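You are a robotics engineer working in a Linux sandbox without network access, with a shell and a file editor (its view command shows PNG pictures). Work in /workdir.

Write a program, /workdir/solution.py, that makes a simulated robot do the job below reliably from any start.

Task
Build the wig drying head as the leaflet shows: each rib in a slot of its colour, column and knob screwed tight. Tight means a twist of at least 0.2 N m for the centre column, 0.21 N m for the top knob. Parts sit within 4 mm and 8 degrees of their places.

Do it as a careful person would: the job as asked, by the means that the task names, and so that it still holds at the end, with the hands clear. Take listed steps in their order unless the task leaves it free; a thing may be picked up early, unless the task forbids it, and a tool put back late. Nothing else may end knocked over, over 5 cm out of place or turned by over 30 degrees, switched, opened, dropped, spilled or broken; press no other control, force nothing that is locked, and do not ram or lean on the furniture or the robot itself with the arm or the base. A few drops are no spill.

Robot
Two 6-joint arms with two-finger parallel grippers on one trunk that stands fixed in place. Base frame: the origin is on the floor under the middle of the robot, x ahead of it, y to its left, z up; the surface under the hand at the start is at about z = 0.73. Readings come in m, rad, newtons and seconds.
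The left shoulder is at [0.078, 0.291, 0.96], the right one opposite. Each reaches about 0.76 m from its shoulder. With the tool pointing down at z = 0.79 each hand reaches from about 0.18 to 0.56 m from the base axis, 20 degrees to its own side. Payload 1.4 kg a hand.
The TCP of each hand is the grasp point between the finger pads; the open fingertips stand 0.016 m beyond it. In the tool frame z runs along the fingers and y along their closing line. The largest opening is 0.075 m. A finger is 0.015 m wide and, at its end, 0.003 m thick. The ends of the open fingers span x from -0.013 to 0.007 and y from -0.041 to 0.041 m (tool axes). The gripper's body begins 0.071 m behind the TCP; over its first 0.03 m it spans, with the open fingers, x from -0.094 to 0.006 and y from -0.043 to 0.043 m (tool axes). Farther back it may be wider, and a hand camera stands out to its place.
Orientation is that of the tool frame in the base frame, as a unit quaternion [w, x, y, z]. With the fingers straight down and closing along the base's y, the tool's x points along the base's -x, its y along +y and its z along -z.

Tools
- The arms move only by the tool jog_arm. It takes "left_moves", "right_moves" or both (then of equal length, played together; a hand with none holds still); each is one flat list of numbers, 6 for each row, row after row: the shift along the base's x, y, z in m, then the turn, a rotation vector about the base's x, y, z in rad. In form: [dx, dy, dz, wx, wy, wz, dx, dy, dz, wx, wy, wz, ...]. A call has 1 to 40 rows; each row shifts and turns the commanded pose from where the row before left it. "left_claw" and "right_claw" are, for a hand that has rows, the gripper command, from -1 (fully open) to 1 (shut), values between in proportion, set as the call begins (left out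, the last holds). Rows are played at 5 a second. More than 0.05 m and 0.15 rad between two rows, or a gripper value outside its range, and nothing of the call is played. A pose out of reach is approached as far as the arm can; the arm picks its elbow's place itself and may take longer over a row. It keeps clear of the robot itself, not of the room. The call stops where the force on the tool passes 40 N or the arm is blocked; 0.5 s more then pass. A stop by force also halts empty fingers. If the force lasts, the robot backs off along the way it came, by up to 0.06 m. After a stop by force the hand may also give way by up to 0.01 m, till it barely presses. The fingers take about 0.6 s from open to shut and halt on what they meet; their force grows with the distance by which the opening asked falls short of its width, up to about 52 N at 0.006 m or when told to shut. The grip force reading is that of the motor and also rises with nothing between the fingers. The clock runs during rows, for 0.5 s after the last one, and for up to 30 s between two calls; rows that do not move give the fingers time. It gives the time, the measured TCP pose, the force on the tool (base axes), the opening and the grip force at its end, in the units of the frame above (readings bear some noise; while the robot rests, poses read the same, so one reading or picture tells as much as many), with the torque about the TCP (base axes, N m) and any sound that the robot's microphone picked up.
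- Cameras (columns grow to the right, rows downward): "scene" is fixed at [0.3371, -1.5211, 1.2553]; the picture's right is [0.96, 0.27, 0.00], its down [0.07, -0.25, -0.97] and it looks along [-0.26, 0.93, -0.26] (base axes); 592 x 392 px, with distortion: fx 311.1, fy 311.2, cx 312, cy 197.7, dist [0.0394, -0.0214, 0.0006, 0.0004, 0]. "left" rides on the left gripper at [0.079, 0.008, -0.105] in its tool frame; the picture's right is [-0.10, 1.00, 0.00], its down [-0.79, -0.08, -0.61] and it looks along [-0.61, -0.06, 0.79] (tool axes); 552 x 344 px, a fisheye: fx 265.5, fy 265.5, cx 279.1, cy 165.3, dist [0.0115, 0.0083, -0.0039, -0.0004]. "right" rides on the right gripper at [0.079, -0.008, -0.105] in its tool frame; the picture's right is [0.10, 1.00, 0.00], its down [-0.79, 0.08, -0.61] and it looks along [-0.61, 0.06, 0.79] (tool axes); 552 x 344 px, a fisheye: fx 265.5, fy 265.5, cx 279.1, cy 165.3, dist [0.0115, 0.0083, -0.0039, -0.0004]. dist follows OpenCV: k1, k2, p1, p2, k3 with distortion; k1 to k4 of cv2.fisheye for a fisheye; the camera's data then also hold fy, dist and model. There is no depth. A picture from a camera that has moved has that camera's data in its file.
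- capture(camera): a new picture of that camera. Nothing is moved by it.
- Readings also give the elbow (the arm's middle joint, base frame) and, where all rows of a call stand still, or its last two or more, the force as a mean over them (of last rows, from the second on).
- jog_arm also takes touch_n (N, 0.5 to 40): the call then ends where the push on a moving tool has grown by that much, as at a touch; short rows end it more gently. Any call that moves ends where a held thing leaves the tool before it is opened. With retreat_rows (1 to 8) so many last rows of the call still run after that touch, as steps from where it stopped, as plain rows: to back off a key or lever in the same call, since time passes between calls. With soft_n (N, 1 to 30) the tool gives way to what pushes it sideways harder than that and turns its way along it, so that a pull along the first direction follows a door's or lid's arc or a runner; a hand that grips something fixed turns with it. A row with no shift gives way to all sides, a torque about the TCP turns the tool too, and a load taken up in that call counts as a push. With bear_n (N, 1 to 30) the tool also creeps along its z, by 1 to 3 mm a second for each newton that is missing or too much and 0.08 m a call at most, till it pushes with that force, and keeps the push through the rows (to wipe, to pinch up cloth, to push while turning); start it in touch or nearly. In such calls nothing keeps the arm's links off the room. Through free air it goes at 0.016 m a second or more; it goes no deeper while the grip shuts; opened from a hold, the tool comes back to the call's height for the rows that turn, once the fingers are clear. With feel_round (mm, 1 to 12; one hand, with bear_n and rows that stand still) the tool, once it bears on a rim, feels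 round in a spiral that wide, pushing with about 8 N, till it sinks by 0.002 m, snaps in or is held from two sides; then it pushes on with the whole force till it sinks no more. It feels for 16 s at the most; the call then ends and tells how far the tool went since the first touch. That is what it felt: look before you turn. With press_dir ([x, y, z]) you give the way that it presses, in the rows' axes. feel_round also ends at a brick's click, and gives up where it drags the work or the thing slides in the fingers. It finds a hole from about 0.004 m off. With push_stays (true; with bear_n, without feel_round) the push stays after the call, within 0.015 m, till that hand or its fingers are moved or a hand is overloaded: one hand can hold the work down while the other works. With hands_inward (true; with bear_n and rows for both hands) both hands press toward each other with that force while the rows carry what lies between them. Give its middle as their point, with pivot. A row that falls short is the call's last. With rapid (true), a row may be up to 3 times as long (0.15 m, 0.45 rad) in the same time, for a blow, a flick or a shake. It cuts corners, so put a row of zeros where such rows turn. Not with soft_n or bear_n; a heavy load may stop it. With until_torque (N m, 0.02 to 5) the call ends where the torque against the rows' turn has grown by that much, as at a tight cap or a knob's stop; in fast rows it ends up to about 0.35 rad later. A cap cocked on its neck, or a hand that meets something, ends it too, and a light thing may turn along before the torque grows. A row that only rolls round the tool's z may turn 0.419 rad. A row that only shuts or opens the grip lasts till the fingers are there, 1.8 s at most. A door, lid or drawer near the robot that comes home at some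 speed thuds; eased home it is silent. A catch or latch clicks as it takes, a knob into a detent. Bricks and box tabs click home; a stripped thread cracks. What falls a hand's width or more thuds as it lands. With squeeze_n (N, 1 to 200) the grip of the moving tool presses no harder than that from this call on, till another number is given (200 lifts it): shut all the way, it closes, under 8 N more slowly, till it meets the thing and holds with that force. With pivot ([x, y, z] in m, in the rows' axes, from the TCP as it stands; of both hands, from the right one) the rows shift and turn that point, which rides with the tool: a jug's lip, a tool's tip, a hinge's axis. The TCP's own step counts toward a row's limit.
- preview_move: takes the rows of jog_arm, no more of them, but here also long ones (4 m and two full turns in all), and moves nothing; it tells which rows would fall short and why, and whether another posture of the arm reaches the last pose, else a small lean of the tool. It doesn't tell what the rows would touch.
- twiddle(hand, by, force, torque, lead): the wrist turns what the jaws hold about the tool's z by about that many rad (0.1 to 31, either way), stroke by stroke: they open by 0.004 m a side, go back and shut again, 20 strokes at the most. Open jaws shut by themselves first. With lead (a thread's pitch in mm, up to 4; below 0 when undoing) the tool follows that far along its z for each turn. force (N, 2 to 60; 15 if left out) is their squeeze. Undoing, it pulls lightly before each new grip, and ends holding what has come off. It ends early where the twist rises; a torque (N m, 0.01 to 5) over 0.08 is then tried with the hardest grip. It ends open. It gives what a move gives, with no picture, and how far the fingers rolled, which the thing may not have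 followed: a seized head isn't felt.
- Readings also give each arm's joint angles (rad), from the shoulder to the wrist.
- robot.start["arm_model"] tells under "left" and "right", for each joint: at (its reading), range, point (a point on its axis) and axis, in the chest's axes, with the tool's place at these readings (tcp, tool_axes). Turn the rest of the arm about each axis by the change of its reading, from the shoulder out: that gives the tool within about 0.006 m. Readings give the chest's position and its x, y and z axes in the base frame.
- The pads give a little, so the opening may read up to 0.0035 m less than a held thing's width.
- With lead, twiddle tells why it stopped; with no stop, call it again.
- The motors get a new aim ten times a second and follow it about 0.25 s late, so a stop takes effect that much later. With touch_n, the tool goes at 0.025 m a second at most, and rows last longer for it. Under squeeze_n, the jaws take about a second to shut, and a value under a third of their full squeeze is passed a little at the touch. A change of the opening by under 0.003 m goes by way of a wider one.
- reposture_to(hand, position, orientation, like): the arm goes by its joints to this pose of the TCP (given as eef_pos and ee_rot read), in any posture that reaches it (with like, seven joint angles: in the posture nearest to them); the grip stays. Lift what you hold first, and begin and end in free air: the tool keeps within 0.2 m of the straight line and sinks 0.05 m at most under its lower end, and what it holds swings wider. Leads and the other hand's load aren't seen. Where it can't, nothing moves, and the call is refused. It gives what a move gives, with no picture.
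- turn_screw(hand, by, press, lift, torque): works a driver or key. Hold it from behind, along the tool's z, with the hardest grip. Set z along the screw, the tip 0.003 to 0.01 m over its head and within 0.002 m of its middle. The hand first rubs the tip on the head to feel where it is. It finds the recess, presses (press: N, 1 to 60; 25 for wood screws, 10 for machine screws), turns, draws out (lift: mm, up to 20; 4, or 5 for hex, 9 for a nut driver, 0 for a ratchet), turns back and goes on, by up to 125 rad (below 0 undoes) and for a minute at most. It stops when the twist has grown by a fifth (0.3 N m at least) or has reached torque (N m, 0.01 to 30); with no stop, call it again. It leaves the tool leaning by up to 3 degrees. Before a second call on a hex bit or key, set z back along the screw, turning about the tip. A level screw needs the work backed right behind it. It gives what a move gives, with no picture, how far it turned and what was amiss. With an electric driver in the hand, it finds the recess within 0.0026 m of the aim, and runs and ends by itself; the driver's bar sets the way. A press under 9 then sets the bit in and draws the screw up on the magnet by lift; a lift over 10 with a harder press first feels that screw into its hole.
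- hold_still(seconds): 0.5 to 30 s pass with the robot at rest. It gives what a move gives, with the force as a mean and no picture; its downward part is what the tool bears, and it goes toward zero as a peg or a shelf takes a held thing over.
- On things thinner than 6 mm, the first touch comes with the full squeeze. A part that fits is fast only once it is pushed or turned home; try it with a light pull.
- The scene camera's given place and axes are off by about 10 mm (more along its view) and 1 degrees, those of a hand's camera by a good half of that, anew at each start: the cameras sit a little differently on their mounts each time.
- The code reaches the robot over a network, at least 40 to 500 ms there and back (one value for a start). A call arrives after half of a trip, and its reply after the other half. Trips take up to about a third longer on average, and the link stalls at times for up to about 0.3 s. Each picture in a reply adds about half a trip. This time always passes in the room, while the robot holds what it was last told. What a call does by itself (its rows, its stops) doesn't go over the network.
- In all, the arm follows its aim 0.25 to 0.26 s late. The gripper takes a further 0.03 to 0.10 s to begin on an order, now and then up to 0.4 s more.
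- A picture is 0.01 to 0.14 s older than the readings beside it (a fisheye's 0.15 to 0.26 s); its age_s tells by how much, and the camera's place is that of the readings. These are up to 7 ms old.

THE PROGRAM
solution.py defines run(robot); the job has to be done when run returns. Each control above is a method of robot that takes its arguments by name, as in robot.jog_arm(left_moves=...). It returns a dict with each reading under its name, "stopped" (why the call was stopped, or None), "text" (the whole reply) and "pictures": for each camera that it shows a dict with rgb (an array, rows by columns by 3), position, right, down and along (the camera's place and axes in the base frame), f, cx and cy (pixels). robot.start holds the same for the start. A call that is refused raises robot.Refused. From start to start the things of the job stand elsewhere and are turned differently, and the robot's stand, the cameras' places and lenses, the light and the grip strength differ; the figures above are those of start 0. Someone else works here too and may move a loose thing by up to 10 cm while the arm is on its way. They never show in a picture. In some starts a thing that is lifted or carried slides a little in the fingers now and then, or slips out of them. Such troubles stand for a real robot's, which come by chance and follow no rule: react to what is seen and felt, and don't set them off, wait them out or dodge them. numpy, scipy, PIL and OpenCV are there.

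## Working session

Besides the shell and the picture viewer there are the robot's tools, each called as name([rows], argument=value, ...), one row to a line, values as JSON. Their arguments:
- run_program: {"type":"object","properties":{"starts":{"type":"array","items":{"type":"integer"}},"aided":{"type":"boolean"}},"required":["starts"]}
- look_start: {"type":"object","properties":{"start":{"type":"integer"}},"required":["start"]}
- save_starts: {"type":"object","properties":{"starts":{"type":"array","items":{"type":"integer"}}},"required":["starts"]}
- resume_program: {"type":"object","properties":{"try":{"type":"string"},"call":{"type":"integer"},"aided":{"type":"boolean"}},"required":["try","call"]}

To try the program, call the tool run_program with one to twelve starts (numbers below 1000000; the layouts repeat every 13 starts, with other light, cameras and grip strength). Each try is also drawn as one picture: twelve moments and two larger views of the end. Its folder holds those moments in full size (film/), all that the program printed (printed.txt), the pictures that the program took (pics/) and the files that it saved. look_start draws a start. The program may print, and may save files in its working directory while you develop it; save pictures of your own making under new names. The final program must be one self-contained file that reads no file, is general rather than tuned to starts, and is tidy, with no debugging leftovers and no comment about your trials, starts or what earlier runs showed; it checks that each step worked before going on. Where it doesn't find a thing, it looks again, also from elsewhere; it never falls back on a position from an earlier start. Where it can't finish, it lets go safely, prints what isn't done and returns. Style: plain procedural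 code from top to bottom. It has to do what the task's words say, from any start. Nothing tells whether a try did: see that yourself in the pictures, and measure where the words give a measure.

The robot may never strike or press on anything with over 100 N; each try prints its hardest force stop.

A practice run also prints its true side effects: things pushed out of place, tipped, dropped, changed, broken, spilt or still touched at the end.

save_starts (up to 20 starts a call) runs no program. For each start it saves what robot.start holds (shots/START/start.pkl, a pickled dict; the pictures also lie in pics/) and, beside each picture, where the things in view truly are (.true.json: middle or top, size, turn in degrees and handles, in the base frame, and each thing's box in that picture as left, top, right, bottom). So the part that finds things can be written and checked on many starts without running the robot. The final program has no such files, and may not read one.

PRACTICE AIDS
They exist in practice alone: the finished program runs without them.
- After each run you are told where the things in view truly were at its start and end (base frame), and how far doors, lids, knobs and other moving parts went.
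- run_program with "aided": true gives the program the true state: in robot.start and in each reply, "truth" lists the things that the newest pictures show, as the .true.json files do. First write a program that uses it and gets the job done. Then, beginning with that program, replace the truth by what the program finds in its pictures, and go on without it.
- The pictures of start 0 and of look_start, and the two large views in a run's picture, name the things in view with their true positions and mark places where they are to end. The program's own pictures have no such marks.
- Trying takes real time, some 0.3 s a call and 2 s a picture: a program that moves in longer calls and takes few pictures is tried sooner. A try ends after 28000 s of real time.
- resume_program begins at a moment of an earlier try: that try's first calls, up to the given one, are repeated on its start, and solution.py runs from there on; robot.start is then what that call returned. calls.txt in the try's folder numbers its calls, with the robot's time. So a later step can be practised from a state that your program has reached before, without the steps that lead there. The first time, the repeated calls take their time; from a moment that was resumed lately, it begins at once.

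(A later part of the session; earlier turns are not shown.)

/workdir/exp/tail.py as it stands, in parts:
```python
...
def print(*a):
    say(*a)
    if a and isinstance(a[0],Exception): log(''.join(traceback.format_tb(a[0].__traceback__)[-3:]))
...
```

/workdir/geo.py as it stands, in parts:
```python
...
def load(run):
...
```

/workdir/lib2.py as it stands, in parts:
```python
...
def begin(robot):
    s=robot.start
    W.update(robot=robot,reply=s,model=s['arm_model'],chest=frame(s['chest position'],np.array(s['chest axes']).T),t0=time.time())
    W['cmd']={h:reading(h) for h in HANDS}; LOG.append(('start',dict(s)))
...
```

run_program(starts=[3001,3002,3003,3004,3005,3006,3007,3008,3009,3010,3011,3012])

```text
start 3001: the program ran to its end; ended at 1202 s after 665 calls; force stops 0; side effects: none; picture: runs/044_start3001/film.png
truly, at the start (base frame, m): iron foot middle [0.474, 0.071, 0.786], turned -71.0 degrees; drip dish middle [0.254, 0.158, 0.739], turned -55.0 degrees; neck sleeve middle [0.28, 0.295, 0.75], turned -69.0 degrees; slotted hub middle [0.477, -0.155, 0.743], turned -66.0 degrees; narrow rib middle [0.393, 0.334, 0.8], turned 9.0 degrees; medium rib middle [0.383, 0.424, 0.8], turned 9.0 degrees; wide rib middle [0.395, 0.38, 0.8], turned 9.0 degrees; medium rib middle [0.405, 0.291, 0.8], turned 9.0 degrees; medium rib middle [0.627, -0.122, 0.8], turned 57.0 degrees; wide rib middle [0.744, -0.191, 0.8], turned 57.0 degrees; medium rib middle [0.703, -0.171, 0.8], turned 57.0 degrees; crown ring middle [0.601, -0.308, 0.736], turned -63.0 degrees; centre column middle [0.52, -0.34, 0.791], turned -22.0 degrees; top knob middle [0.259, 0.396, 0.739], turned -69.0 degrees; rib holder middle [0.397, 0.358, 0.739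], turned -81.0 degrees
truly, at the end (base frame, m): iron foot middle [0.321, 0.039, 0.786], turned -69.0 degrees; drip dish middle [0.322, 0.04, 0.755], turned -170.0 degrees; slotted hub middle [0.321, 0.038, 0.817], turned -71.0 degrees; narrow rib middle [0.336, -0.005, 0.868], turned -70.0 degrees; medium rib middle [0.299, -0.007, 0.868], turned -116.0 degrees; wide rib middle [0.374, 0.057, 0.868], turned 19.0 degrees; medium rib middle [0.367, 0.017, 0.868], turned -26.0 degrees; narrow rib middle [0.306, 0.081, 0.868], turned 109.0 degrees; medium rib middle [0.343, 0.084, 0.868], turned 64.0 degrees; wide rib middle [0.268, 0.02, 0.868], turned -161.0 degrees; medium rib middle [0.276, 0.061, 0.868], turned 155.0 degrees; crown ring middle [0.321, 0.038, 0.935], turned -35.0 degrees; centre column middle [0.321, 0.039, 0.891], turned 32.0 degrees; top knob middle [0.321, 0.039, 0.95], turned 154.0 degrees; rib holder middle [0.397, 0.358, 0.739], turned -81.0 degrees
the dish cannot be mounted as it is held
no way to take the dish to its place
the column is tight: 0.35 N m
the knob is tight: 0.31 N m
the head is built

start 3002: the program ran to its end; ended at 955 s after 623 calls; force stops 0; side effects: none; picture: runs/044_start3002/film.png
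truly, at the start (base frame, m): iron foot middle [0.471, 0.046, 0.786], turned -61.0 degrees; drip dish middle [0.254, 0.166, 0.739], turned -84.0 degrees; neck sleeve middle [0.203, 0.28, 0.75], turned -56.0 degrees; slotted hub middle [0.481, -0.171, 0.743], turned -55.0 degrees; narrow rib middle [0.366, 0.315, 0.8], turned 46.0 degrees; medium rib middle [0.305, 0.381, 0.8], turned 46.0 degrees; wide rib middle [0.341, 0.354, 0.8], turned 46.0 degrees; medium rib middle [0.402, 0.287, 0.8], turned 46.0 degrees; narrow rib middle [0.641, -0.111, 0.8], turned 19.0 degrees; medium rib middle [0.631, -0.067, 0.8], turned 19.0 degrees; wide rib middle [0.68, -0.193, 0.8], turned 19.0 degrees; medium rib middle [0.661, -0.152, 0.8], turned 19.0 degrees; crown ring middle [0.702, -0.321, 0.736], turned -90.0 degrees; centre column middle [0.514, -0.342, 0.791], turned -39.0 degrees; top knob middle [0.215, 0.45, 0.739], turned -21.0 degrees; rib holder middle [0.356, 0.336, 0.739], turned -44.0 degrees
truly, at the end (base frame, m): iron foot middle [0.324, 0.035, 0.786], turned -69.0 degrees; drip dish middle [0.324, 0.036, 0.755], turned 12.0 degrees; slotted hub middle [0.324, 0.034, 0.817], turned -71.0 degrees; narrow rib middle [0.339, -0.009, 0.868], turned -70.0 degrees; medium rib middle [0.302, -0.011, 0.868], turned -116.0 degrees; wide rib middle [0.377, 0.053, 0.868], turned 19.0 degrees; medium rib middle [0.369, 0.012, 0.868], turned -27.0 degrees; narrow rib middle [0.309, 0.078, 0.868], turned 109.0 degrees; medium rib middle [0.346, 0.081, 0.868], turned 64.0 degrees; wide rib middle [0.271, 0.016, 0.868], turned -161.0 degrees; medium rib middle [0.278, 0.056, 0.868], turned 154.0 degrees; crown ring middle [0.325, 0.036, 0.935], turned -58.0 degrees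; centre column middle [0.324, 0.035, 0.891], turned 15.0 degrees; top knob middle [0.324, 0.035, 0.95], turned 53.0 degrees; rib holder middle [0.356, 0.336, 0.739], turned -44.0 degrees
the column is tight: 0.32 N m
the knob is tight: 0.34 N m
the head is built

start 3003: the program ran to its end; ended at 1046 s after 667 calls; force stops 0; side effects: none; picture: runs/044_start3003/film.png
truly, at the start (base frame, m): iron foot middle [0.476, 0.07, 0.786], turned -19.0 degrees; drip dish middle [0.254, 0.158, 0.739], turned -55.0 degrees; neck sleeve middle [0.233, 0.305, 0.75], turned -81.0 degrees; slotted hub middle [0.471, -0.155, 0.743], turned -39.0 degrees; narrow rib middle [0.359, 0.293, 0.8], turned 20.0 degrees; medium rib middle [0.332, 0.379, 0.8], turned 20.0 degrees; wide rib middle [0.352, 0.339, 0.8], turned 20.0 degrees; medium rib middle [0.379, 0.253, 0.8], turned 20.0 degrees; narrow rib middle [0.721, -0.094, 0.8], turned 43.0 degrees; medium rib middle [0.693, -0.058, 0.8], turned 43.0 degrees; wide rib middle [0.789, -0.153, 0.8], turned 43.0 degrees; medium rib middle [0.755, -0.123, 0.8], turned 43.0 degrees; crown ring middle [0.66, -0.273, 0.736], turned -22.0 degrees; centre column middle [0.519, -0.297, 0.791], turned -68.0 degrees; top knob middle [0.177, 0.419, 0.739], turned -21.0 degrees; rib holder middle [0.358, 0.317, 0.739], turned -70.0 degrees
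truly, at the end (base frame, m): iron foot middle [0.325, 0.035, 0.786], turned -24.0 degrees; drip dish middle [0.325, 0.036, 0.755], turned 39.0 degrees; slotted hub middle [0.324, 0.035, 0.817], turned -26.0 degrees; narrow rib middle [0.366, 0.015, 0.868], turned -26.0 degrees; medium rib middle [0.341, -0.013, 0.868], turned -71.0 degrees; wide rib middle [0.299, -0.015, 0.868], turned -118.0 degrees; medium rib middle [0.373, 0.051, 0.868], turned 19.0 degrees; narrow rib middle [0.283, 0.055, 0.868], turned 154.0 degrees; medium rib middle [0.276, 0.019, 0.868], turned -162.0 degrees; wide rib middle [0.349, 0.085, 0.868], turned 64.0 degrees; medium rib middle [0.308, 0.083, 0.868], turned 109.0 degrees; crown ring middle [0.324, 0.036, 0.935], turned 25.0 degrees; centre column middle [0.325, 0.035, 0.891], turned -12.0 degrees; top knob middle [0.325, 0.035, 0.95], turned 54.0 degrees; rib holder middle [0.358, 0.317, 0.739], turned -70.0 degrees
the dish has slipped from the fingers
the column is tight: 0.32 N m
the knob is tight: 0.32 N m
the head is built

start 3004: the program ran to its end; ended at 1087 s after 676 calls; force stops 0; side effects: none; picture: runs/044_start3004/film.png
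truly, at the start (base frame, m): iron foot middle [0.47, 0.065, 0.786], turned -55.0 degrees; drip dish middle [0.254, 0.158, 0.739], turned -55.0 degrees; neck sleeve middle [0.222, 0.279, 0.75], turned -91.0 degrees; slotted hub middle [0.474, -0.155, 0.743], turned -52.0 degrees; narrow rib middle [0.405, 0.355, 0.8], turned 15.0 degrees; medium rib middle [0.387, 0.443, 0.8], turned 15.0 degrees; wide rib middle [0.404, 0.401, 0.8], turned 15.0 degrees; medium rib middle [0.422, 0.313, 0.8], turned 15.0 degrees; narrow rib middle [0.674, -0.104, 0.8], turned 36.0 degrees; medium rib middle [0.651, -0.064, 0.8], turned 36.0 degrees; wide rib middle [0.735, -0.17, 0.8], turned 36.0 degrees; medium rib middle [0.705, -0.137, 0.8], turned 36.0 degrees; crown ring middle [0.675, -0.329, 0.736], turned -25.0 degrees; centre column middle [0.533, -0.342, 0.791], turned -38.0 degrees; top knob middle [0.219, 0.353, 0.739], turned -38.0 degrees; rib holder middle [0.407, 0.379, 0.739], turned -75.0 degrees
truly, at the end (base frame, m): iron foot middle [0.326, 0.032, 0.786], turned -71.0 degrees; drip dish middle [0.326, 0.033, 0.755], turned -39.0 degrees; slotted hub middle [0.326, 0.032, 0.817], turned -72.0 degrees; narrow rib middle [0.341, -0.012, 0.868], turned -71.0 degrees; medium rib middle [0.372, 0.009, 0.868], turned -27.0 degrees; wide rib middle [0.379, 0.049, 0.868], turned 18.0 degrees; medium rib middle [0.303, -0.013, 0.868], turned -118.0 degrees; narrow rib middle [0.312, 0.075, 0.868], turned 108.0 degrees; medium rib middle [0.349, 0.077, 0.868], turned 63.0 degrees; wide rib middle [0.273, 0.015, 0.868], turned -162.0 degrees; medium rib middle [0.281, 0.055, 0.868], turned 153.0 degrees; crown ring middle [0.326, 0.033, 0.935], turned 11.0 degrees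; centre column middle [0.326, 0.032, 0.891], turned 34.0 degrees; top knob middle [0.326, 0.032, 0.95], turned 37.0 degrees; rib holder middle [0.407, 0.379, 0.739], turned -75.0 degrees
the dish is not where it was
the column is tight: 0.32 N m
seen out of place: yellow
the knob is tight: 0.32 N m
the head is built

start 3005: the program ran to its end; ended at 978 s after 636 calls; force stops 0; side effects: none; picture: runs/044_start3005/film.png
truly, at the start (base frame, m): iron foot middle [0.483, 0.034, 0.786], turned -93.0 degrees; drip dish middle [0.254, 0.158, 0.739], turned -55.0 degrees; neck sleeve middle [0.2, 0.288, 0.75], turned -57.0 degrees; slotted hub middle [0.473, -0.158, 0.743], turned -56.0 degrees; narrow rib middle [0.365, 0.289, 0.8], turned 27.0 degrees; medium rib middle [0.329, 0.372, 0.8], turned 27.0 degrees; wide rib middle [0.353, 0.334, 0.8], turned 27.0 degrees; medium rib middle [0.389, 0.251, 0.8], turned 27.0 degrees; narrow rib middle [0.653, -0.11, 0.8], turned 42.0 degrees; medium rib middle [0.626, -0.073, 0.8], turned 42.0 degrees; wide rib middle [0.721, -0.17, 0.8], turned 42.0 degrees; medium rib middle [0.687, -0.14, 0.8], turned 42.0 degrees; crown ring middle [0.714, -0.309, 0.736], turned -24.0 degrees; centre column middle [0.542, -0.311, 0.791], turned -22.0 degrees; top knob middle [0.273, 0.465, 0.739], turned -85.0 degrees; rib holder middle [0.362, 0.313, 0.739], turned -63.0 degrees
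truly, at the end (base frame, m): iron foot middle [0.328, 0.032, 0.786], turned -70.0 degrees; drip dish middle [0.328, 0.034, 0.755], turned 57.0 degrees; slotted hub middle [0.328, 0.032, 0.817], turned -71.0 degrees; narrow rib middle [0.343, -0.011, 0.868], turned -71.0 degrees; medium rib middle [0.373, 0.01, 0.868], turned -26.0 degrees; wide rib middle [0.38, 0.05, 0.868], turned 19.0 degrees; medium rib middle [0.305, -0.013, 0.868], turned -116.0 degrees; narrow rib middle [0.313, 0.076, 0.868], turned 109.0 degrees; medium rib middle [0.35, 0.078, 0.868], turned 64.0 degrees; wide rib middle [0.275, 0.014, 0.868], turned -161.0 degrees; medium rib middle [0.282, 0.055, 0.868], turned 154.0 degrees; crown ring middle [0.329, 0.033, 0.935], turned 20.0 degrees; centre column middle [0.328, 0.032, 0.891], turned 32.0 degrees; top knob middle [0.328, 0.032, 0.95], turned 134.0 degrees; rib holder middle [0.361, 0.313, 0.739], turned -63.0 degrees
the foot is not where it was
the column is tight: 0.31 N m
the knob is tight: 0.34 N m
the head is built

start 3006: the program ran to its end; ended at 1083 s after 667 calls; force stops 0; side effects: none; picture: runs/044_start3006/film.png
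truly, at the start (base frame, m): iron foot middle [0.47, 0.065, 0.786], turned -55.0 degrees; drip dish middle [0.254, 0.158, 0.739], turned -55.0 degrees; neck sleeve middle [0.279, 0.298, 0.75], turned -91.0 degrees; slotted hub middle [0.497, -0.158, 0.743], turned -67.0 degrees; narrow rib middle [0.395, 0.33, 0.8], turned 5.0 degrees; medium rib middle [0.391, 0.421, 0.8], turned 5.0 degrees; wide rib middle [0.4, 0.376, 0.8], turned 5.0 degrees; medium rib middle [0.404, 0.286, 0.8], turned 5.0 degrees; narrow rib middle [0.693, -0.122, 0.8], turned 47.0 degrees; medium rib middle [0.663, -0.088, 0.8], turned 47.0 degrees; wide rib middle [0.766, -0.176, 0.8], turned 47.0 degrees; medium rib middle [0.73, -0.149, 0.8], turned 47.0 degrees; crown ring middle [0.603, -0.322, 0.736], turned -51.0 degrees; centre column middle [0.507, -0.323, 0.791], turned -80.0 degrees; top knob middle [0.257, 0.357, 0.739], turned -33.0 degrees; rib holder middle [0.401, 0.354, 0.739], turned -85.0 degrees
truly, at the end (base frame, m): iron foot middle [0.322, 0.039, 0.786], turned -68.0 degrees; drip dish middle [0.321, 0.04, 0.755], turned 113.0 degrees; slotted hub middle [0.322, 0.039, 0.817], turned -70.0 degrees; narrow rib middle [0.338, -0.004, 0.868], turned -70.0 degrees; medium rib middle [0.301, -0.007, 0.868], turned -115.0 degrees; wide rib middle [0.374, 0.058, 0.868], turned 20.0 degrees; medium rib middle [0.368, 0.018, 0.868], turned -24.0 degrees; narrow rib middle [0.306, 0.082, 0.868], turned 111.0 degrees; medium rib middle [0.343, 0.085, 0.868], turned 64.0 degrees; wide rib middle [0.27, 0.02, 0.868], turned -160.0 degrees; medium rib middle [0.276, 0.06, 0.868], turned 156.0 degrees; crown ring middle [0.322, 0.039, 0.935], turned 10.0 degrees; centre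 column middle [0.322, 0.039, 0.891], turned -8.0 degrees; top knob middle [0.322, 0.039, 0.95], turned 67.0 degrees; rib holder middle [0.401, 0.354, 0.739], turned -85.0 degrees
the column is tight: 0.31 N m
the crown is not where it was
the knob is tight: 0.31 N m
the head is built

start 3007: the program ran to its end; ended at 1026 s after 640 calls; force stops 0; side effects: none; picture: runs/044_start3007/film.png
truly, at the start (base frame, m): iron foot middle [0.47, 0.065, 0.786], turned -55.0 degrees; drip dish middle [0.254, 0.158, 0.739], turned -55.0 degrees; neck sleeve middle [0.254, 0.333, 0.75], turned -79.0 degrees; slotted hub middle [0.494, -0.153, 0.743], turned -80.0 degrees; narrow rib middle [0.368, 0.333, 0.8], turned 14.0 degrees; medium rib middle [0.351, 0.422, 0.8], turned 14.0 degrees; wide rib middle [0.367, 0.379, 0.8], turned 14.0 degrees; medium rib middle [0.384, 0.291, 0.8], turned 14.0 degrees; narrow rib middle [0.701, -0.089, 0.8], turned 17.0 degrees; medium rib middle [0.692, -0.045, 0.8], turned 17.0 degrees; wide rib middle [0.737, -0.172, 0.8], turned 17.0 degrees; medium rib middle [0.719, -0.131, 0.8], turned 17.0 degrees; crown ring middle [0.636, -0.301, 0.736], turned -73.0 degrees; centre column middle [0.506, -0.274, 0.791], turned -20.0 degrees; top knob middle [0.223, 0.397, 0.739], turned -20.0 degrees; rib holder middle [0.37, 0.357, 0.739], turned -76.0 degrees
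truly, at the end (base frame, m): iron foot middle [0.329, 0.039, 0.786], turned -68.0 degrees; drip dish middle [0.329, 0.039, 0.755], turned -171.0 degrees; slotted hub middle [0.329, 0.039, 0.817], turned -71.0 degrees; narrow rib middle [0.344, -0.004, 0.868], turned -71.0 degrees; medium rib middle [0.375, 0.017, 0.868], turned -26.0 degrees; wide rib middle [0.382, 0.058, 0.868], turned 19.0 degrees; medium rib middle [0.307, -0.006, 0.868], turned -117.0 degrees; narrow rib middle [0.314, 0.082, 0.868], turned 109.0 degrees; medium rib middle [0.284, 0.061, 0.868], turned 154.0 degrees; wide rib middle [0.276, 0.021, 0.868], turned -161.0 degrees; medium rib middle [0.351, 0.085, 0.868], turned 65.0 degrees; crown ring middle [0.328, 0.039, 0.935], turned -49.0 degrees; centre column middle [0.329, 0.039, 0.891], turned 17.0 degrees; top knob middle [0.329, 0.039, 0.95], turned 69.0 degrees; rib holder middle [0.37, 0.357, 0.739], turned -76.0 degrees
the column is tight: 0.35 N m
the knob is tight: 0.33 N m
the head is built

start 3008: the program ran to its end; ended at 1083 s after 677 calls; force stops 0; side effects: none; picture: runs/044_start3008/film.png
truly, at the start (base frame, m): iron foot middle [0.474, 0.033, 0.786], turned -73.0 degrees; drip dish middle [0.254, 0.158, 0.739], turned -55.0 degrees; neck sleeve middle [0.247, 0.286, 0.75], turned -45.0 degrees; slotted hub middle [0.481, -0.171, 0.743], turned -55.0 degrees; narrow rib middle [0.373, 0.326, 0.8], turned 9.0 degrees; medium rib middle [0.364, 0.416, 0.8], turned 9.0 degrees; wide rib middle [0.376, 0.372, 0.8], turned 9.0 degrees; medium rib middle [0.385, 0.282, 0.8], turned 9.0 degrees; narrow rib middle [0.687, -0.088, 0.8], turned 16.0 degrees; medium rib middle [0.679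, -0.044, 0.8], turned 16.0 degrees; wide rib middle [0.721, -0.172, 0.8], turned 16.0 degrees; medium rib middle [0.704, -0.13, 0.8], turned 16.0 degrees; crown ring middle [0.648, -0.334, 0.736], turned -70.0 degrees; centre column middle [0.506, -0.3, 0.791], turned -46.0 degrees; top knob middle [0.223, 0.408, 0.739], turned -30.0 degrees; rib holder middle [0.377, 0.349, 0.739], turned -81.0 degrees
truly, at the end (base frame, m): iron foot middle [0.319, 0.046, 0.786], turned -68.0 degrees; drip dish middle [0.319, 0.045, 0.755], turned -141.0 degrees; slotted hub middle [0.319, 0.046, 0.817], turned -71.0 degrees; narrow rib middle [0.334, 0.003, 0.868], turned -71.0 degrees; medium rib middle [0.297, 0.0, 0.868], turned -116.0 degrees; wide rib middle [0.372, 0.065, 0.868], turned 20.0 degrees; medium rib middle [0.365, 0.024, 0.868], turned -26.0 degrees; narrow rib middle [0.304, 0.089, 0.868], turned 109.0 degrees; medium rib middle [0.273, 0.068, 0.868], turned 154.0 degrees; wide rib middle [0.266, 0.028, 0.868], turned -162.0 degrees; medium rib middle [0.341, 0.092, 0.868], turned 64.0 degrees; crown ring middle [0.319, 0.046, 0.935], turned -33.0 degrees; centre column middle [0.319, 0.046, 0.891], turned -9.0 degrees; top knob middle [0.319, 0.046, 0.95], turned 59.0 degrees; rib holder middle [0.377, 0.349, 0.739], turned -81.0 degrees
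the column is tight: 0.31 N m
no clear way for the left hand
seen out of place: purple
the knob is tight: 0.32 N m
the head is built

start 3009: the program ran to its end; ended at 1036 s after 667 calls; force stops 0; side effects: none; picture: runs/044_start3009/film.png
truly, at the start (base frame, m): iron foot middle [0.457, 0.05, 0.786], turned -90.0 degrees; drip dish middle [0.254, 0.158, 0.739], turned -55.0 degrees; neck sleeve middle [0.232, 0.325, 0.75], turned -22.0 degrees; slotted hub middle [0.474, -0.139, 0.743], turned -91.0 degrees; narrow rib middle [0.418, 0.256, 0.8], turned 68.0 degrees; medium rib middle [0.337, 0.294, 0.8], turned 68.0 degrees; wide rib middle [0.38, 0.282, 0.8], turned 68.0 degrees; medium rib middle [0.462, 0.244, 0.8], turned 68.0 degrees; narrow rib middle [0.702, -0.096, 0.8], turned 14.0 degrees; medium rib middle [0.696, -0.051, 0.8], turned 14.0 degrees; wide rib middle [0.734, -0.181, 0.8], turned 14.0 degrees; medium rib middle [0.718, -0.138, 0.8], turned 14.0 degrees; crown ring middle [0.682, -0.328, 0.736], turned -21.0 degrees; centre column middle [0.544, -0.334, 0.791], turned -69.0 degrees; top knob middle [0.264, 0.423, 0.739], turned -55.0 degrees; rib holder middle [0.4, 0.272, 0.739], turned -22.0 degrees
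truly, at the end (base frame, m): iron foot middle [0.303, 0.025, 0.786], turned -73.0 degrees; drip dish middle [0.302, 0.025, 0.755], turned -141.0 degrees; slotted hub middle [0.303, 0.025, 0.817], turned -76.0 degrees; narrow rib middle [0.314, -0.02, 0.868], turned -76.0 degrees; medium rib middle [0.346, -0.001, 0.868], turned -32.0 degrees; wide rib middle [0.357, 0.039, 0.868], turned 14.0 degrees; medium rib middle [0.277, -0.018, 0.868], turned -121.0 degrees; narrow rib middle [0.292, 0.069, 0.868], turned 103.0 degrees; medium rib middle [0.329, 0.069, 0.868], turned 59.0 degrees; wide rib middle [0.249, 0.011, 0.868], turned -166.0 degrees; medium rib middle [0.26, 0.051, 0.868], turned 149.0 degrees; crown ring middle [0.302, 0.026, 0.935], turned 6.0 degrees; centre column middle [0.303, 0.025, 0.891], turned -18.0 degrees; top knob middle [0.303, 0.025, 0.95], turned 149.0 degrees; rib holder middle [0.4, 0.272, 0.739], turned -22.0 degrees
the column is tight: 0.33 N m
seen out of place: yellow, pink
the knob is tight: 0.32 N m
the head is built

start 3010: the program ran to its end; ended at 978 s after 636 calls; force stops 0; side effects: none; picture: runs/044_start3010/film.png
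truly, at the start (base frame, m): iron foot middle [0.47, 0.065, 0.786], turned -55.0 degrees; drip dish middle [0.254, 0.158, 0.739], turned -55.0 degrees; neck sleeve middle [0.235, 0.344, 0.75], turned -20.0 degrees; slotted hub middle [0.48, -0.16, 0.743], turned -55.0 degrees; narrow rib middle [0.412, 0.28, 0.8], turned 64.0 degrees; medium rib middle [0.333, 0.324, 0.8], turned 64.0 degrees; wide rib middle [0.376, 0.309, 0.8], turned 64.0 degrees; medium rib middle [0.454, 0.264, 0.8], turned 64.0 degrees; narrow rib middle [0.669, -0.119, 0.8], turned 34.0 degrees; medium rib middle [0.648, -0.079, 0.8], turned 34.0 degrees; wide rib middle [0.728, -0.188, 0.8], turned 34.0 degrees; medium rib middle [0.699, -0.153, 0.8], turned 34.0 degrees; crown ring middle [0.637, -0.344, 0.736], turned -63.0 degrees; centre column middle [0.549, -0.32, 0.791], turned -67.0 degrees; top knob middle [0.297, 0.431, 0.739], turned -86.0 degrees; rib holder middle [0.395, 0.297, 0.739], turned -26.0 degrees
truly, at the end (base frame, m): iron foot middle [0.324, 0.041, 0.786], turned -69.0 degrees; drip dish middle [0.323, 0.042, 0.755], turned 25.0 degrees; slotted hub middle [0.324, 0.041, 0.817], turned -72.0 degrees; narrow rib middle [0.338, -0.003, 0.868], turned -72.0 degrees; medium rib middle [0.37, 0.018, 0.868], turned -27.0 degrees; wide rib middle [0.377, 0.059, 0.868], turned 18.0 degrees; medium rib middle [0.301, -0.004, 0.868], turned -117.0 degrees; narrow rib middle [0.309, 0.084, 0.868], turned 107.0 degrees; medium rib middle [0.347, 0.087, 0.868], turned 63.0 degrees; wide rib middle [0.271, 0.023, 0.868], turned -162.0 degrees; medium rib middle [0.279, 0.064, 0.868], turned 153.0 degrees; crown ring middle [0.325, 0.04, 0.935], turned -24.0 degrees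; centre column middle [0.324, 0.041, 0.891], turned -16.0 degrees; top knob middle [0.324, 0.041, 0.95], turned 114.0 degrees; rib holder middle [0.395, 0.297, 0.739], turned -26.0 degrees
the column is tight: 0.36 N m
the knob is tight: 0.36 N m
the head is built

start 3011: the program ran to its end; ended at 1311 s after 671 calls; force stops 0; side effects: none; picture: runs/044_start3011/film.png
truly, at the start (base frame, m): iron foot middle [0.47, 0.065, 0.786], turned -55.0 degrees; drip dish middle [0.254, 0.158, 0.739], turned -55.0 degrees; neck sleeve middle [0.181, 0.249, 0.75], turned -37.0 degrees; slotted hub middle [0.488, -0.155, 0.743], turned -57.0 degrees; narrow rib middle [0.336, 0.334, 0.8], turned 7.0 degrees; medium rib middle [0.331, 0.424, 0.8], turned 7.0 degrees; wide rib middle [0.341, 0.38, 0.8], turned 7.0 degrees; medium rib middle [0.346, 0.29, 0.8], turned 7.0 degrees; narrow rib middle [0.685, -0.114, 0.8], turned 45.0 degrees; medium rib middle [0.656, -0.079, 0.8], turned 45.0 degrees; wide rib middle [0.756, -0.17, 0.8], turned 45.0 degrees; medium rib middle [0.72, -0.142, 0.8], turned 45.0 degrees; crown ring middle [0.655, -0.298, 0.736], turned -88.0 degrees; centre column middle [0.523, -0.34, 0.791], turned -51.0 degrees; top knob middle [0.23, 0.466, 0.739], turned -70.0 degrees; rib holder middle [0.341, 0.358, 0.739], turned -83.0 degrees
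truly, at the end (base frame, m): iron foot middle [0.33, 0.048, 0.786], turned -68.0 degrees; drip dish middle [0.329, 0.048, 0.755], turned 38.0 degrees; slotted hub middle [0.33, 0.048, 0.817], turned -72.0 degrees; narrow rib middle [0.344, 0.004, 0.868], turned -72.0 degrees; medium rib middle [0.306, 0.002, 0.868], turned -117.0 degrees; wide rib middle [0.383, 0.065, 0.868], turned 18.0 degrees; medium rib middle [0.375, 0.024, 0.868], turned -27.0 degrees; narrow rib middle [0.316, 0.091, 0.868], turned 108.0 degrees; medium rib middle [0.353, 0.093, 0.868], turned 63.0 degrees; wide rib middle [0.277, 0.031, 0.868], turned -162.0 degrees; medium rib middle [0.285, 0.071, 0.868], turned 153.0 degrees; crown ring middle [0.331, 0.047, 0.935], turned -69.0 degrees; centre column middle [0.33, 0.048, 0.891], turned -1.0 degrees; top knob middle [0.33, 0.048, 0.95], turned 17.0 degrees; rib holder middle [0.341, 0.358, 0.739], turned -83.0 degrees
the column is tight: 0.32 N m
the knob is tight: 0.31 N m
the head is built

start 3012: the program ran to its end; ended at 1298 s after 652 calls; force stops 0; side effects: none; picture: runs/044_start3012/film.png
truly, at the start (base frame, m): iron foot middle [0.47, 0.065, 0.786], turned -55.0 degrees; drip dish middle [0.254, 0.158, 0.739], turned -55.0 degrees; neck sleeve middle [0.252, 0.342, 0.75], turned -27.0 degrees; slotted hub middle [0.481, -0.171, 0.743], turned -55.0 degrees; narrow rib middle [0.35, 0.315, 0.8], turned 3.0 degrees; medium rib middle [0.351, 0.406, 0.8], turned 3.0 degrees; wide rib middle [0.358, 0.361, 0.8], turned 3.0 degrees; medium rib middle [0.357, 0.271, 0.8], turned 3.0 degrees; narrow rib middle [0.664, -0.11, 0.8], turned 58.0 degrees; medium rib middle [0.629, -0.082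, 0.8], turned 58.0 degrees; wide rib middle [0.746, -0.149, 0.8], turned 58.0 degrees; medium rib middle [0.705, -0.129, 0.8], turned 58.0 degrees; crown ring middle [0.726, -0.301, 0.736], turned -61.0 degrees; centre column middle [0.523, -0.32, 0.791], turned -47.0 degrees; top knob middle [0.193, 0.327, 0.739], turned -45.0 degrees; rib holder middle [0.357, 0.338, 0.739], turned -87.0 degrees
truly, at the end (base frame, m): iron foot middle [0.318, 0.042, 0.786], turned -69.0 degrees; drip dish middle [0.317, 0.042, 0.755], turned -169.0 degrees; slotted hub middle [0.318, 0.042, 0.817], turned -72.0 degrees; narrow rib middle [0.332, -0.002, 0.868], turned -72.0 degrees; medium rib middle [0.295, -0.003, 0.868], turned -117.0 degrees; wide rib middle [0.371, 0.059, 0.868], turned 18.0 degrees; medium rib middle [0.363, 0.019, 0.868], turned -27.0 degrees; narrow rib middle [0.303, 0.085, 0.868], turned 108.0 degrees; medium rib middle [0.34, 0.087, 0.868], turned 63.0 degrees; wide rib middle [0.265, 0.025, 0.868], turned -162.0 degrees; medium rib middle [0.273, 0.065, 0.868], turned 152.0 degrees; crown ring middle [0.319, 0.042, 0.935], turned -35.0 degrees; centre column middle [0.318, 0.042, 0.891], turned 23.0 degrees; top knob middle [0.318, 0.042, 0.95], turned 31.0 degrees; rib holder middle [0.357, 0.338, 0.739], turned -87.0 degrees
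the column is tight: 0.37 N m
the knob is tight: 0.34 N m
the head is built
```

```bash
cd /workdir && ls runs/044_start3001 && ls runs/044_start3001/film && cat > chk44.py <<'E'
import numpy as np
# end truths as told: foot, dish, hub (x,y,yaw), 8 ribs (kind,x,y,yaw), crown, column, knob ; mm
D={3001:"321 39|322 40|321 38 -71|n 336 -5 -70|m 299 -7 -116|w 374 57 19|m 367 17 -26|n 306 81 109|m 343 84 64|w 268 20 -161|m 276 61 155|321 38|321 39|321 39",
3002:"324 35|324 36|324 34 -71|n 339 -9 -70|m 302 -11 -116|w 377 53 19|m 369 12 -27|n 309 78 109|m 346 81 64|w 271 16 -161|m 278 56 154|325 36|324 35|324 35",
3003:"325 35|325 36|324 35 -26|n 366 15 -26|m 341 -13 -71|w 299 -15 -118|m 373 51 19|n 283 55 154|m 276 19 -162|w 349 85 64|m 308 83 109|324 36|325 35|325 35",
3004:"326 32|326 33|326 32 -72|n 341 -12 -71|m 372 9 -27|w 379 49 18|m 303 -13 -118|n 312 75 108|m 349 77 63|w 273 15 -162|m 281 55 153|326 33|326 32|326 32",
3005:"328 32|328 34|328 32 -71|n 343 -11 -71|m 373 10 -26|w 380 50 19|m 305 -13 -116|n 313 76 109|m 350 78 64|w 275 14 -161|m 282 55 154|329 33|328 32|328 32",
3006:"322 39|321 40|322 39 -70|n 338 -4 -70|m 301 -7 -115|w 374 58 20|m 368 18 -24|n 306 82 111|m 343 85 64|w 270 20 -160|m 276 60 156|322 39|322 39|322 39",
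3007:"329 39|329 39|329 39 -71|n 344 -4 -71|m 375 17 -26|w 382 58 19|m 307 -6 -117|n 314 82 109|m 284 61 154|w 276 21 -161|m 351 85 65|328 39|329 39|329 39",
3008:"319 46|319 45|319 46 -71|n 334 3 -71|m 297 0 -116|w 372 65 20|m 365 24 -26|n 304 89 109|m 273 68 154|w 266 28 -162|m 341 92 64|319 46|319 46|319 46",
3009:"303 25|302 25|303 25 -76|n 314 -20 -76|m 346 -1 -32|w 357 39 14|m 277 -18 -121|n 292 69 103|m 329 69 59|w 249 11 -166|m 260 51 149|302 26|303 25|303 25",
3010:"324 41|323 42|324 41 -72|n 338 -3 -72|m 370 18 -27|w 377 59 18|m 301 -4 -117|n 309 84 107|m 347 87 63|w 271 23 -162|m 279 64 153|325 40|324 41|324 41",
3011:"330 48|329 48|330 48 -72|n 344 4 -72|m 306 2 -117|w 383 65 18|m 375 24 -27|n 316 91 108|m 353 93 63|w 277 31 -162|m 285 71 153|331 47|330 48|330 48",
3012:"318 42|317 42|318 42 -72|n 332 -2 -72|m 295 -3 -117|w 371 59 18|m 363 19 -27|n 303 85 108|m 340 87 63|w 265 25 -162|m 273 65 152|319 42|318 42|318 42"}
R=dict(n=45.5,m=50.5,w=55.7)
for s,t in D.items():
    p=[q.split() for q in t.split('|')]; foot=np.array(p[0],float); hx,hy,hyaw=map(float,p[2]); off=[];ang=[];slots={}
    for k,x,y,yaw in p[3:11]:
        n=round((float(yaw)-hyaw)/45); a=np.radians(hyaw+45*n); slots[n%8]=k
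        off.append(np.hypot(float(x)-hx-R[k]*np.cos(a),float(y)-hy-R[k]*np.sin(a))); ang.append(abs(float(yaw)-hyaw-45*n))
    print(s,''.join(slots.get(i,'-') for i in range(8)),'ribs off %.1f mm %.0f deg; round parts off %.1f mm'%(max(off),max(ang),max(np.linalg.norm(np.array(q[:2],float)-foot) for q in p[1:3]+p[11:])))
E
python3 chk44.py
```

```text
calls.txt
film
film.png
pics
printed.txt
solution.py
00_0s.png
01_33s.png
02_82s.png
03_122s.png
04_175s.png
05_256s.png
06_420s.png
07_580s.png
08_715s.png
09_839s.png
10_1040s.png
11_1202s.png
3001 nmwmnmwm ribs off 1.3 mm 1 deg; round parts off 1.4 mm
3002 nmwmnmwm ribs off 1.6 mm 1 deg; round parts off 1.4 mm
3003 nmwmnmwm ribs off 1.3 mm 2 deg; round parts off 1.4 mm
3004 nmwmnmwm ribs off 1.2 mm 1 deg; round parts off 1.0 mm
3005 nmwmnmwm ribs off 1.1 mm 0 deg; round parts off 2.0 mm
3006 nmwmnmwm ribs off 0.5 mm 1 deg; round parts off 1.4 mm
3007 nmwmnmwm ribs off 0.9 mm 1 deg; round parts off 1.0 mm
3008 nmwmnmwm ribs off 0.9 mm 1 deg; round parts off 1.0 mm
3009 nmwmnmwm ribs off 0.9 mm 1 deg; round parts off 1.4 mm
3010 nmwmnmwm ribs off 1.0 mm 1 deg; round parts off 1.4 mm
3011 nmwmnmwm ribs off 1.5 mm 0 deg; round parts off 1.4 mm
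3012 nmwmnmwm ribs off 1.0 mm 1 deg; round parts off 1.0 mm
```

View /workdir/runs/044_start3003/film.png

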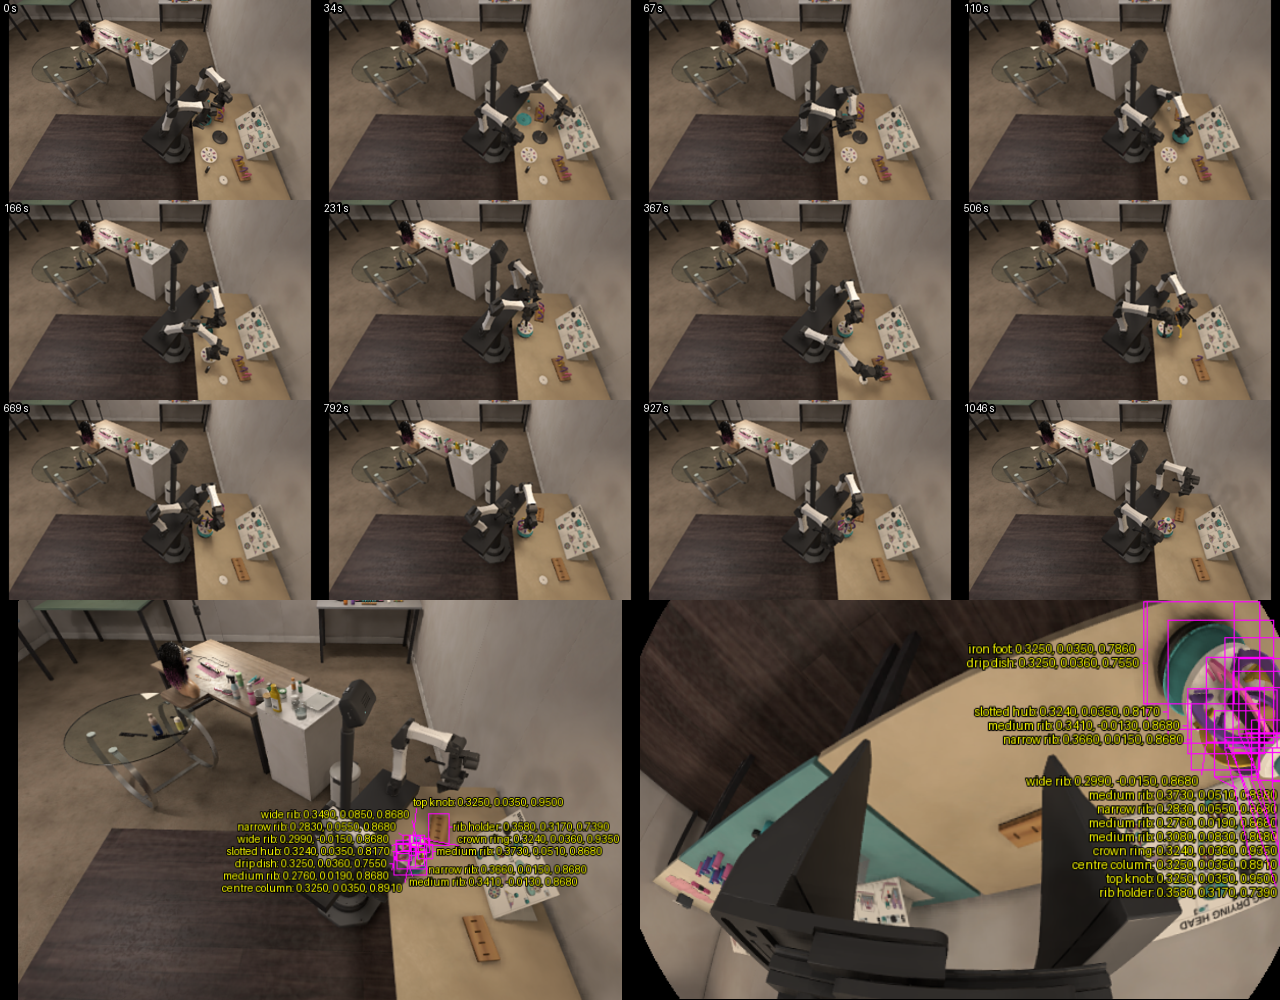

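```bash
cd /workdir && sed -n '100,103p' runs/044_start3003/calls.txt | cut -c1-260; ls runs/044_start3003/pics | tail -4; ls runs/044_start3003/pics | wc -l; cat pv.py; grep -il "thud\|crack" runs/044_*/calls.txt; cmp solution.py runs/044_start3012/solution.py && echo same
```

```text
100 122.4 s preview_move
101 125.2 s jog_arm
102 125.4 s capture
103 126.8 s jog_arm
717_left.json
717_left.png
720_right.json
720_right.png
324
import cv2,numpy as np,glob,sys
d=glob.glob('/workdir/runs/*'+sys.argv[1])[-1]; a,b=int(sys.argv[2]),int(sys.argv[3]); cols=int(sys.argv[4]) if len(sys.argv)>4 else 2
calls=[l.split() for l in open(d+'/calls.txt')]; caps=[c for c in calls if c[3]=='capture']
pics=sorted([f for f in glob.glob(d+'/pics/*.png') if '/000_' not in f],key=lambda f:int(f.split('/')[-1].split('_')[0]))
print(len(caps),len(pics)); print(' '.join(f'{c[0]}@{c[1]}{c[3][0]}' for c in calls[a-1:b]))
ims=[]
for c,f in zip(caps,pics):
    if a<=int(c[0])<=b:
        im=np.ascontiguousarray(cv2.imread(f)[::-1,::-1]); im=(255*(im/255.)**.75).astype(np.uint8); cv2.putText(im,f'{c[0]} {f.split("_")[-1][:-4]}',(5,18),0,.6,(0,255,255),2); ims.append(im)
while len(ims)%cols: ims.append(ims[0]*0)
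cv2.imwrite('/workdir/v/a.png',np.vstack([np.hstack(ims[i:i+cols]) for i in range(0,len(ims),cols)]))
same
```

```bash
cd /workdir && cat > endpics.py <<'E'
import cv2,numpy as np,glob,json,sys
exec(open('chk44.py').read().split('R=dict')[0])
ims=[]
for s,t in D.items():
    x,y=[float(v)/1000 for v in t.split('|')[0].split()]
    fs=sorted([f for f in glob.glob(f'runs/044_start{s}/pics/*.json') if '/000_' not in f],key=lambda f:int(f.split('/')[-1].split('_')[0]))[-12:]
    best=None
    for f in fs:
        c=json.load(open(f)); p=np.array(c['position']); A=np.array([c['right'],c['down'],c['along']])
        def uv(z):
            X=A@(np.array([x,y,z])-p); r=np.hypot(*X[:2]); a=np.arctan2(r,X[2]); return X[:2]/r*a*c['f']+[c['cx'],c['cy']]
        u=uv(.785)
        if not(30<u[0]<520 and 35<u[1]<200): continue
        el=(p[2]-.785)/np.hypot(x-p[0],y-p[1])
        if best is None or el<best[0]: best=(el,f,uv(.85))
    im=cv2.imread(best[1][:-4]+'png'); im=cv2.getRectSubPix(im,(200,250),tuple(best[2]))[::-1,::-1]
    im=cv2.resize((255*(im/255.)**.7).astype(np.uint8),None,fx=1.5,fy=1.5,interpolation=cv2.INTER_CUBIC); cv2.putText(im,str(s),(5,18),0,.6,(0,255,255),2); ims.append(im)
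cv2.imwrite('v/end44.png',np.vstack([np.hstack(ims[i:i+4]) for i in range(0,12,4)]))
E
python3 endpics.py
```

```text
(no output)
```

View /workdir/v/end44.png

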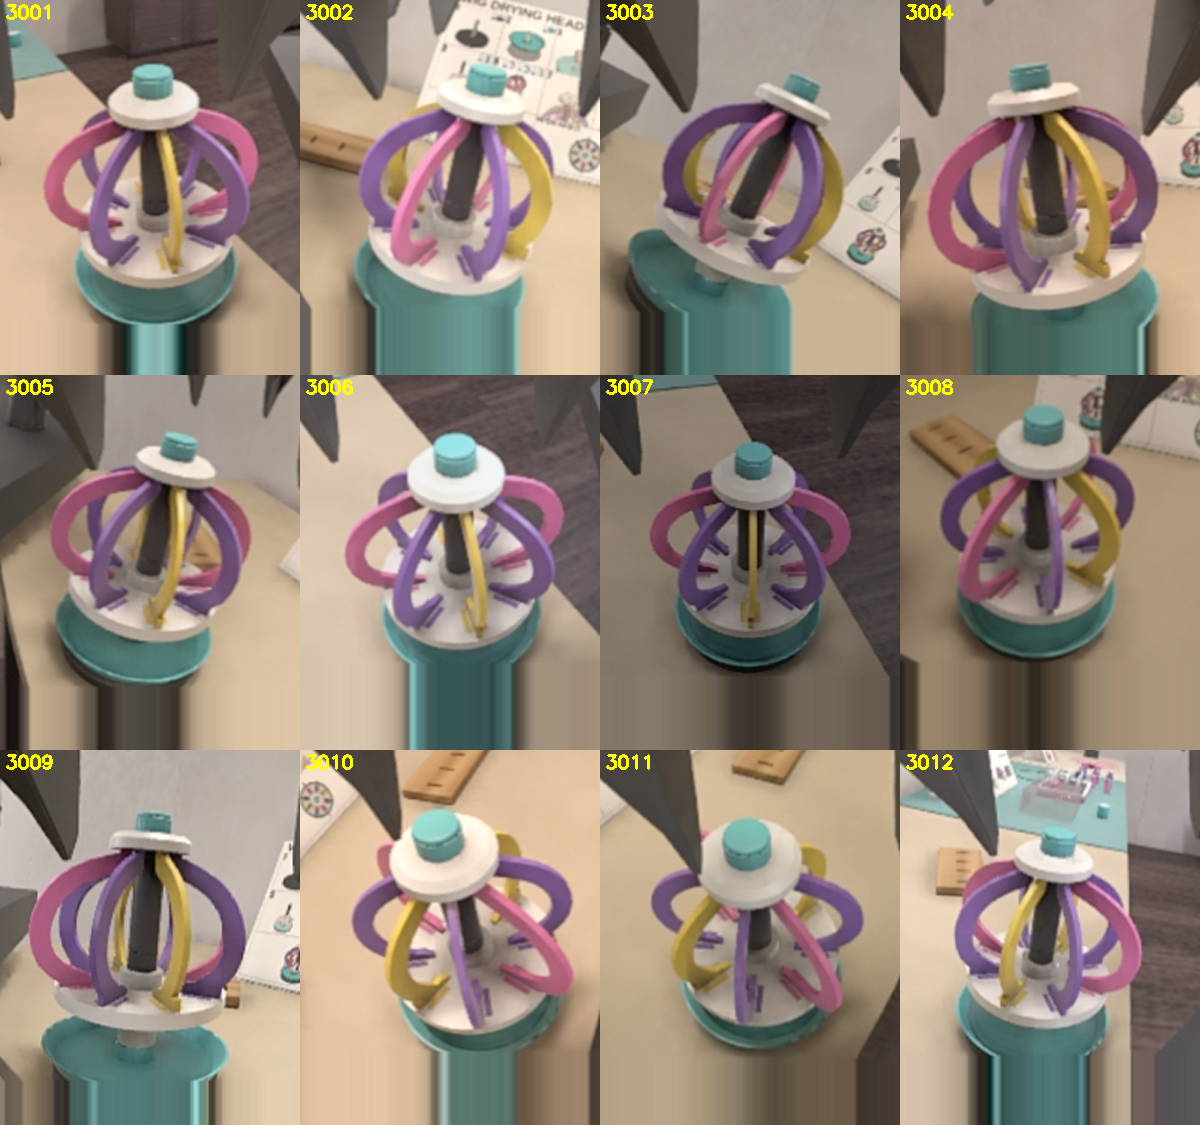

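```bash
cd /workdir && python3 pv.py 3003 28 62 3 | cut -c1-600; python3 - <<'E'
import ast,re
s=open('/workdir/solution.py').read(); t=ast.parse(s)
names=[n.name for n in t.body if isinstance(n,(ast.FunctionDef,ast.ClassDef))]+[x.id for n in t.body if isinstance(n,ast.Assign) for g in n.targets for x in ast.walk(g) if isinstance(x,ast.Name)]+[(a.asname or a.name) for n in t.body if isinstance(n,(ast.Import,ast.ImportFrom)) for a in n.names]
print('unused:',[n for n in names if len(re.findall(r'\b'+n+r'\b',s))<2])
print([l.strip()[:110] for l in s.splitlines() if re.search(r'trial|debug|truth|TODO|imwrite|pickle|\bopen\(|earlier|\bruns?\b|\bstarts\b|layout',l)])
print([l for l in s.splitlines() if l.startswith(('import','from'))])
E
head -16 solution.py
```

```text
159 159
28@33.7j 29@33.9p 30@36.5j 31@36.6c 32@37.8j 33@38.0c 34@39.2j 35@40.7j 36@41.6j 37@42.8j 38@43.1p 39@44.0j 40@44.1p 41@45.1j 42@45.3p 43@46.3j 44@46.6p 45@51.0j 46@51.3p 47@53.3j 48@53.4c 49@54.1p 50@56.1j 51@56.2c 52@57.1p 53@58.7j 54@58.8c 55@59.9p 56@62.1j 57@62.2c 58@63.5j 59@64.3j 60@64.4c 61@65.6j 62@67.2j
unused: []
['S = {}  # the state of the run; wake() fills it', 'run = max(np.split(good, np.flatnonzero(breaks) + 1), key=len)[:28]', 'strokes.append((len(run) - pitch / 3, hand, spins[run], pitch))', 'def run(robot):']
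['from collections import namedtuple', 'from contextlib import contextmanager, suppress', 'from functools import lru_cache', 'import cv2', 'import numpy as np', 'from numpy.linalg import inv, norm', 'from scipy.linalg import block_diag', 'from scipy.spatial import ConvexHull, cKDTree', 'from scipy.spatial.transform import Rotation']
"""Builds the wig drying head: dish, sleeve, hub, column, eight ribs, crown and knob.

Every hand-camera picture is matched against outline models of the parts and the fingers. One
Kalman filter keeps the poses of the parts, the way they sit in the fingers and the errors of
the arms and camera mounts. Moves are planned in joint space around all that the filter knows.
"""
from collections import namedtuple
from contextlib import contextmanager, suppress
from functools import lru_cache

import cv2
import numpy as np
from numpy.linalg import inv, norm
from scipy.linalg import block_diag
from scipy.spatial import ConvexHull, cKDTree
from scipy.spatial.transform import Rotation
```

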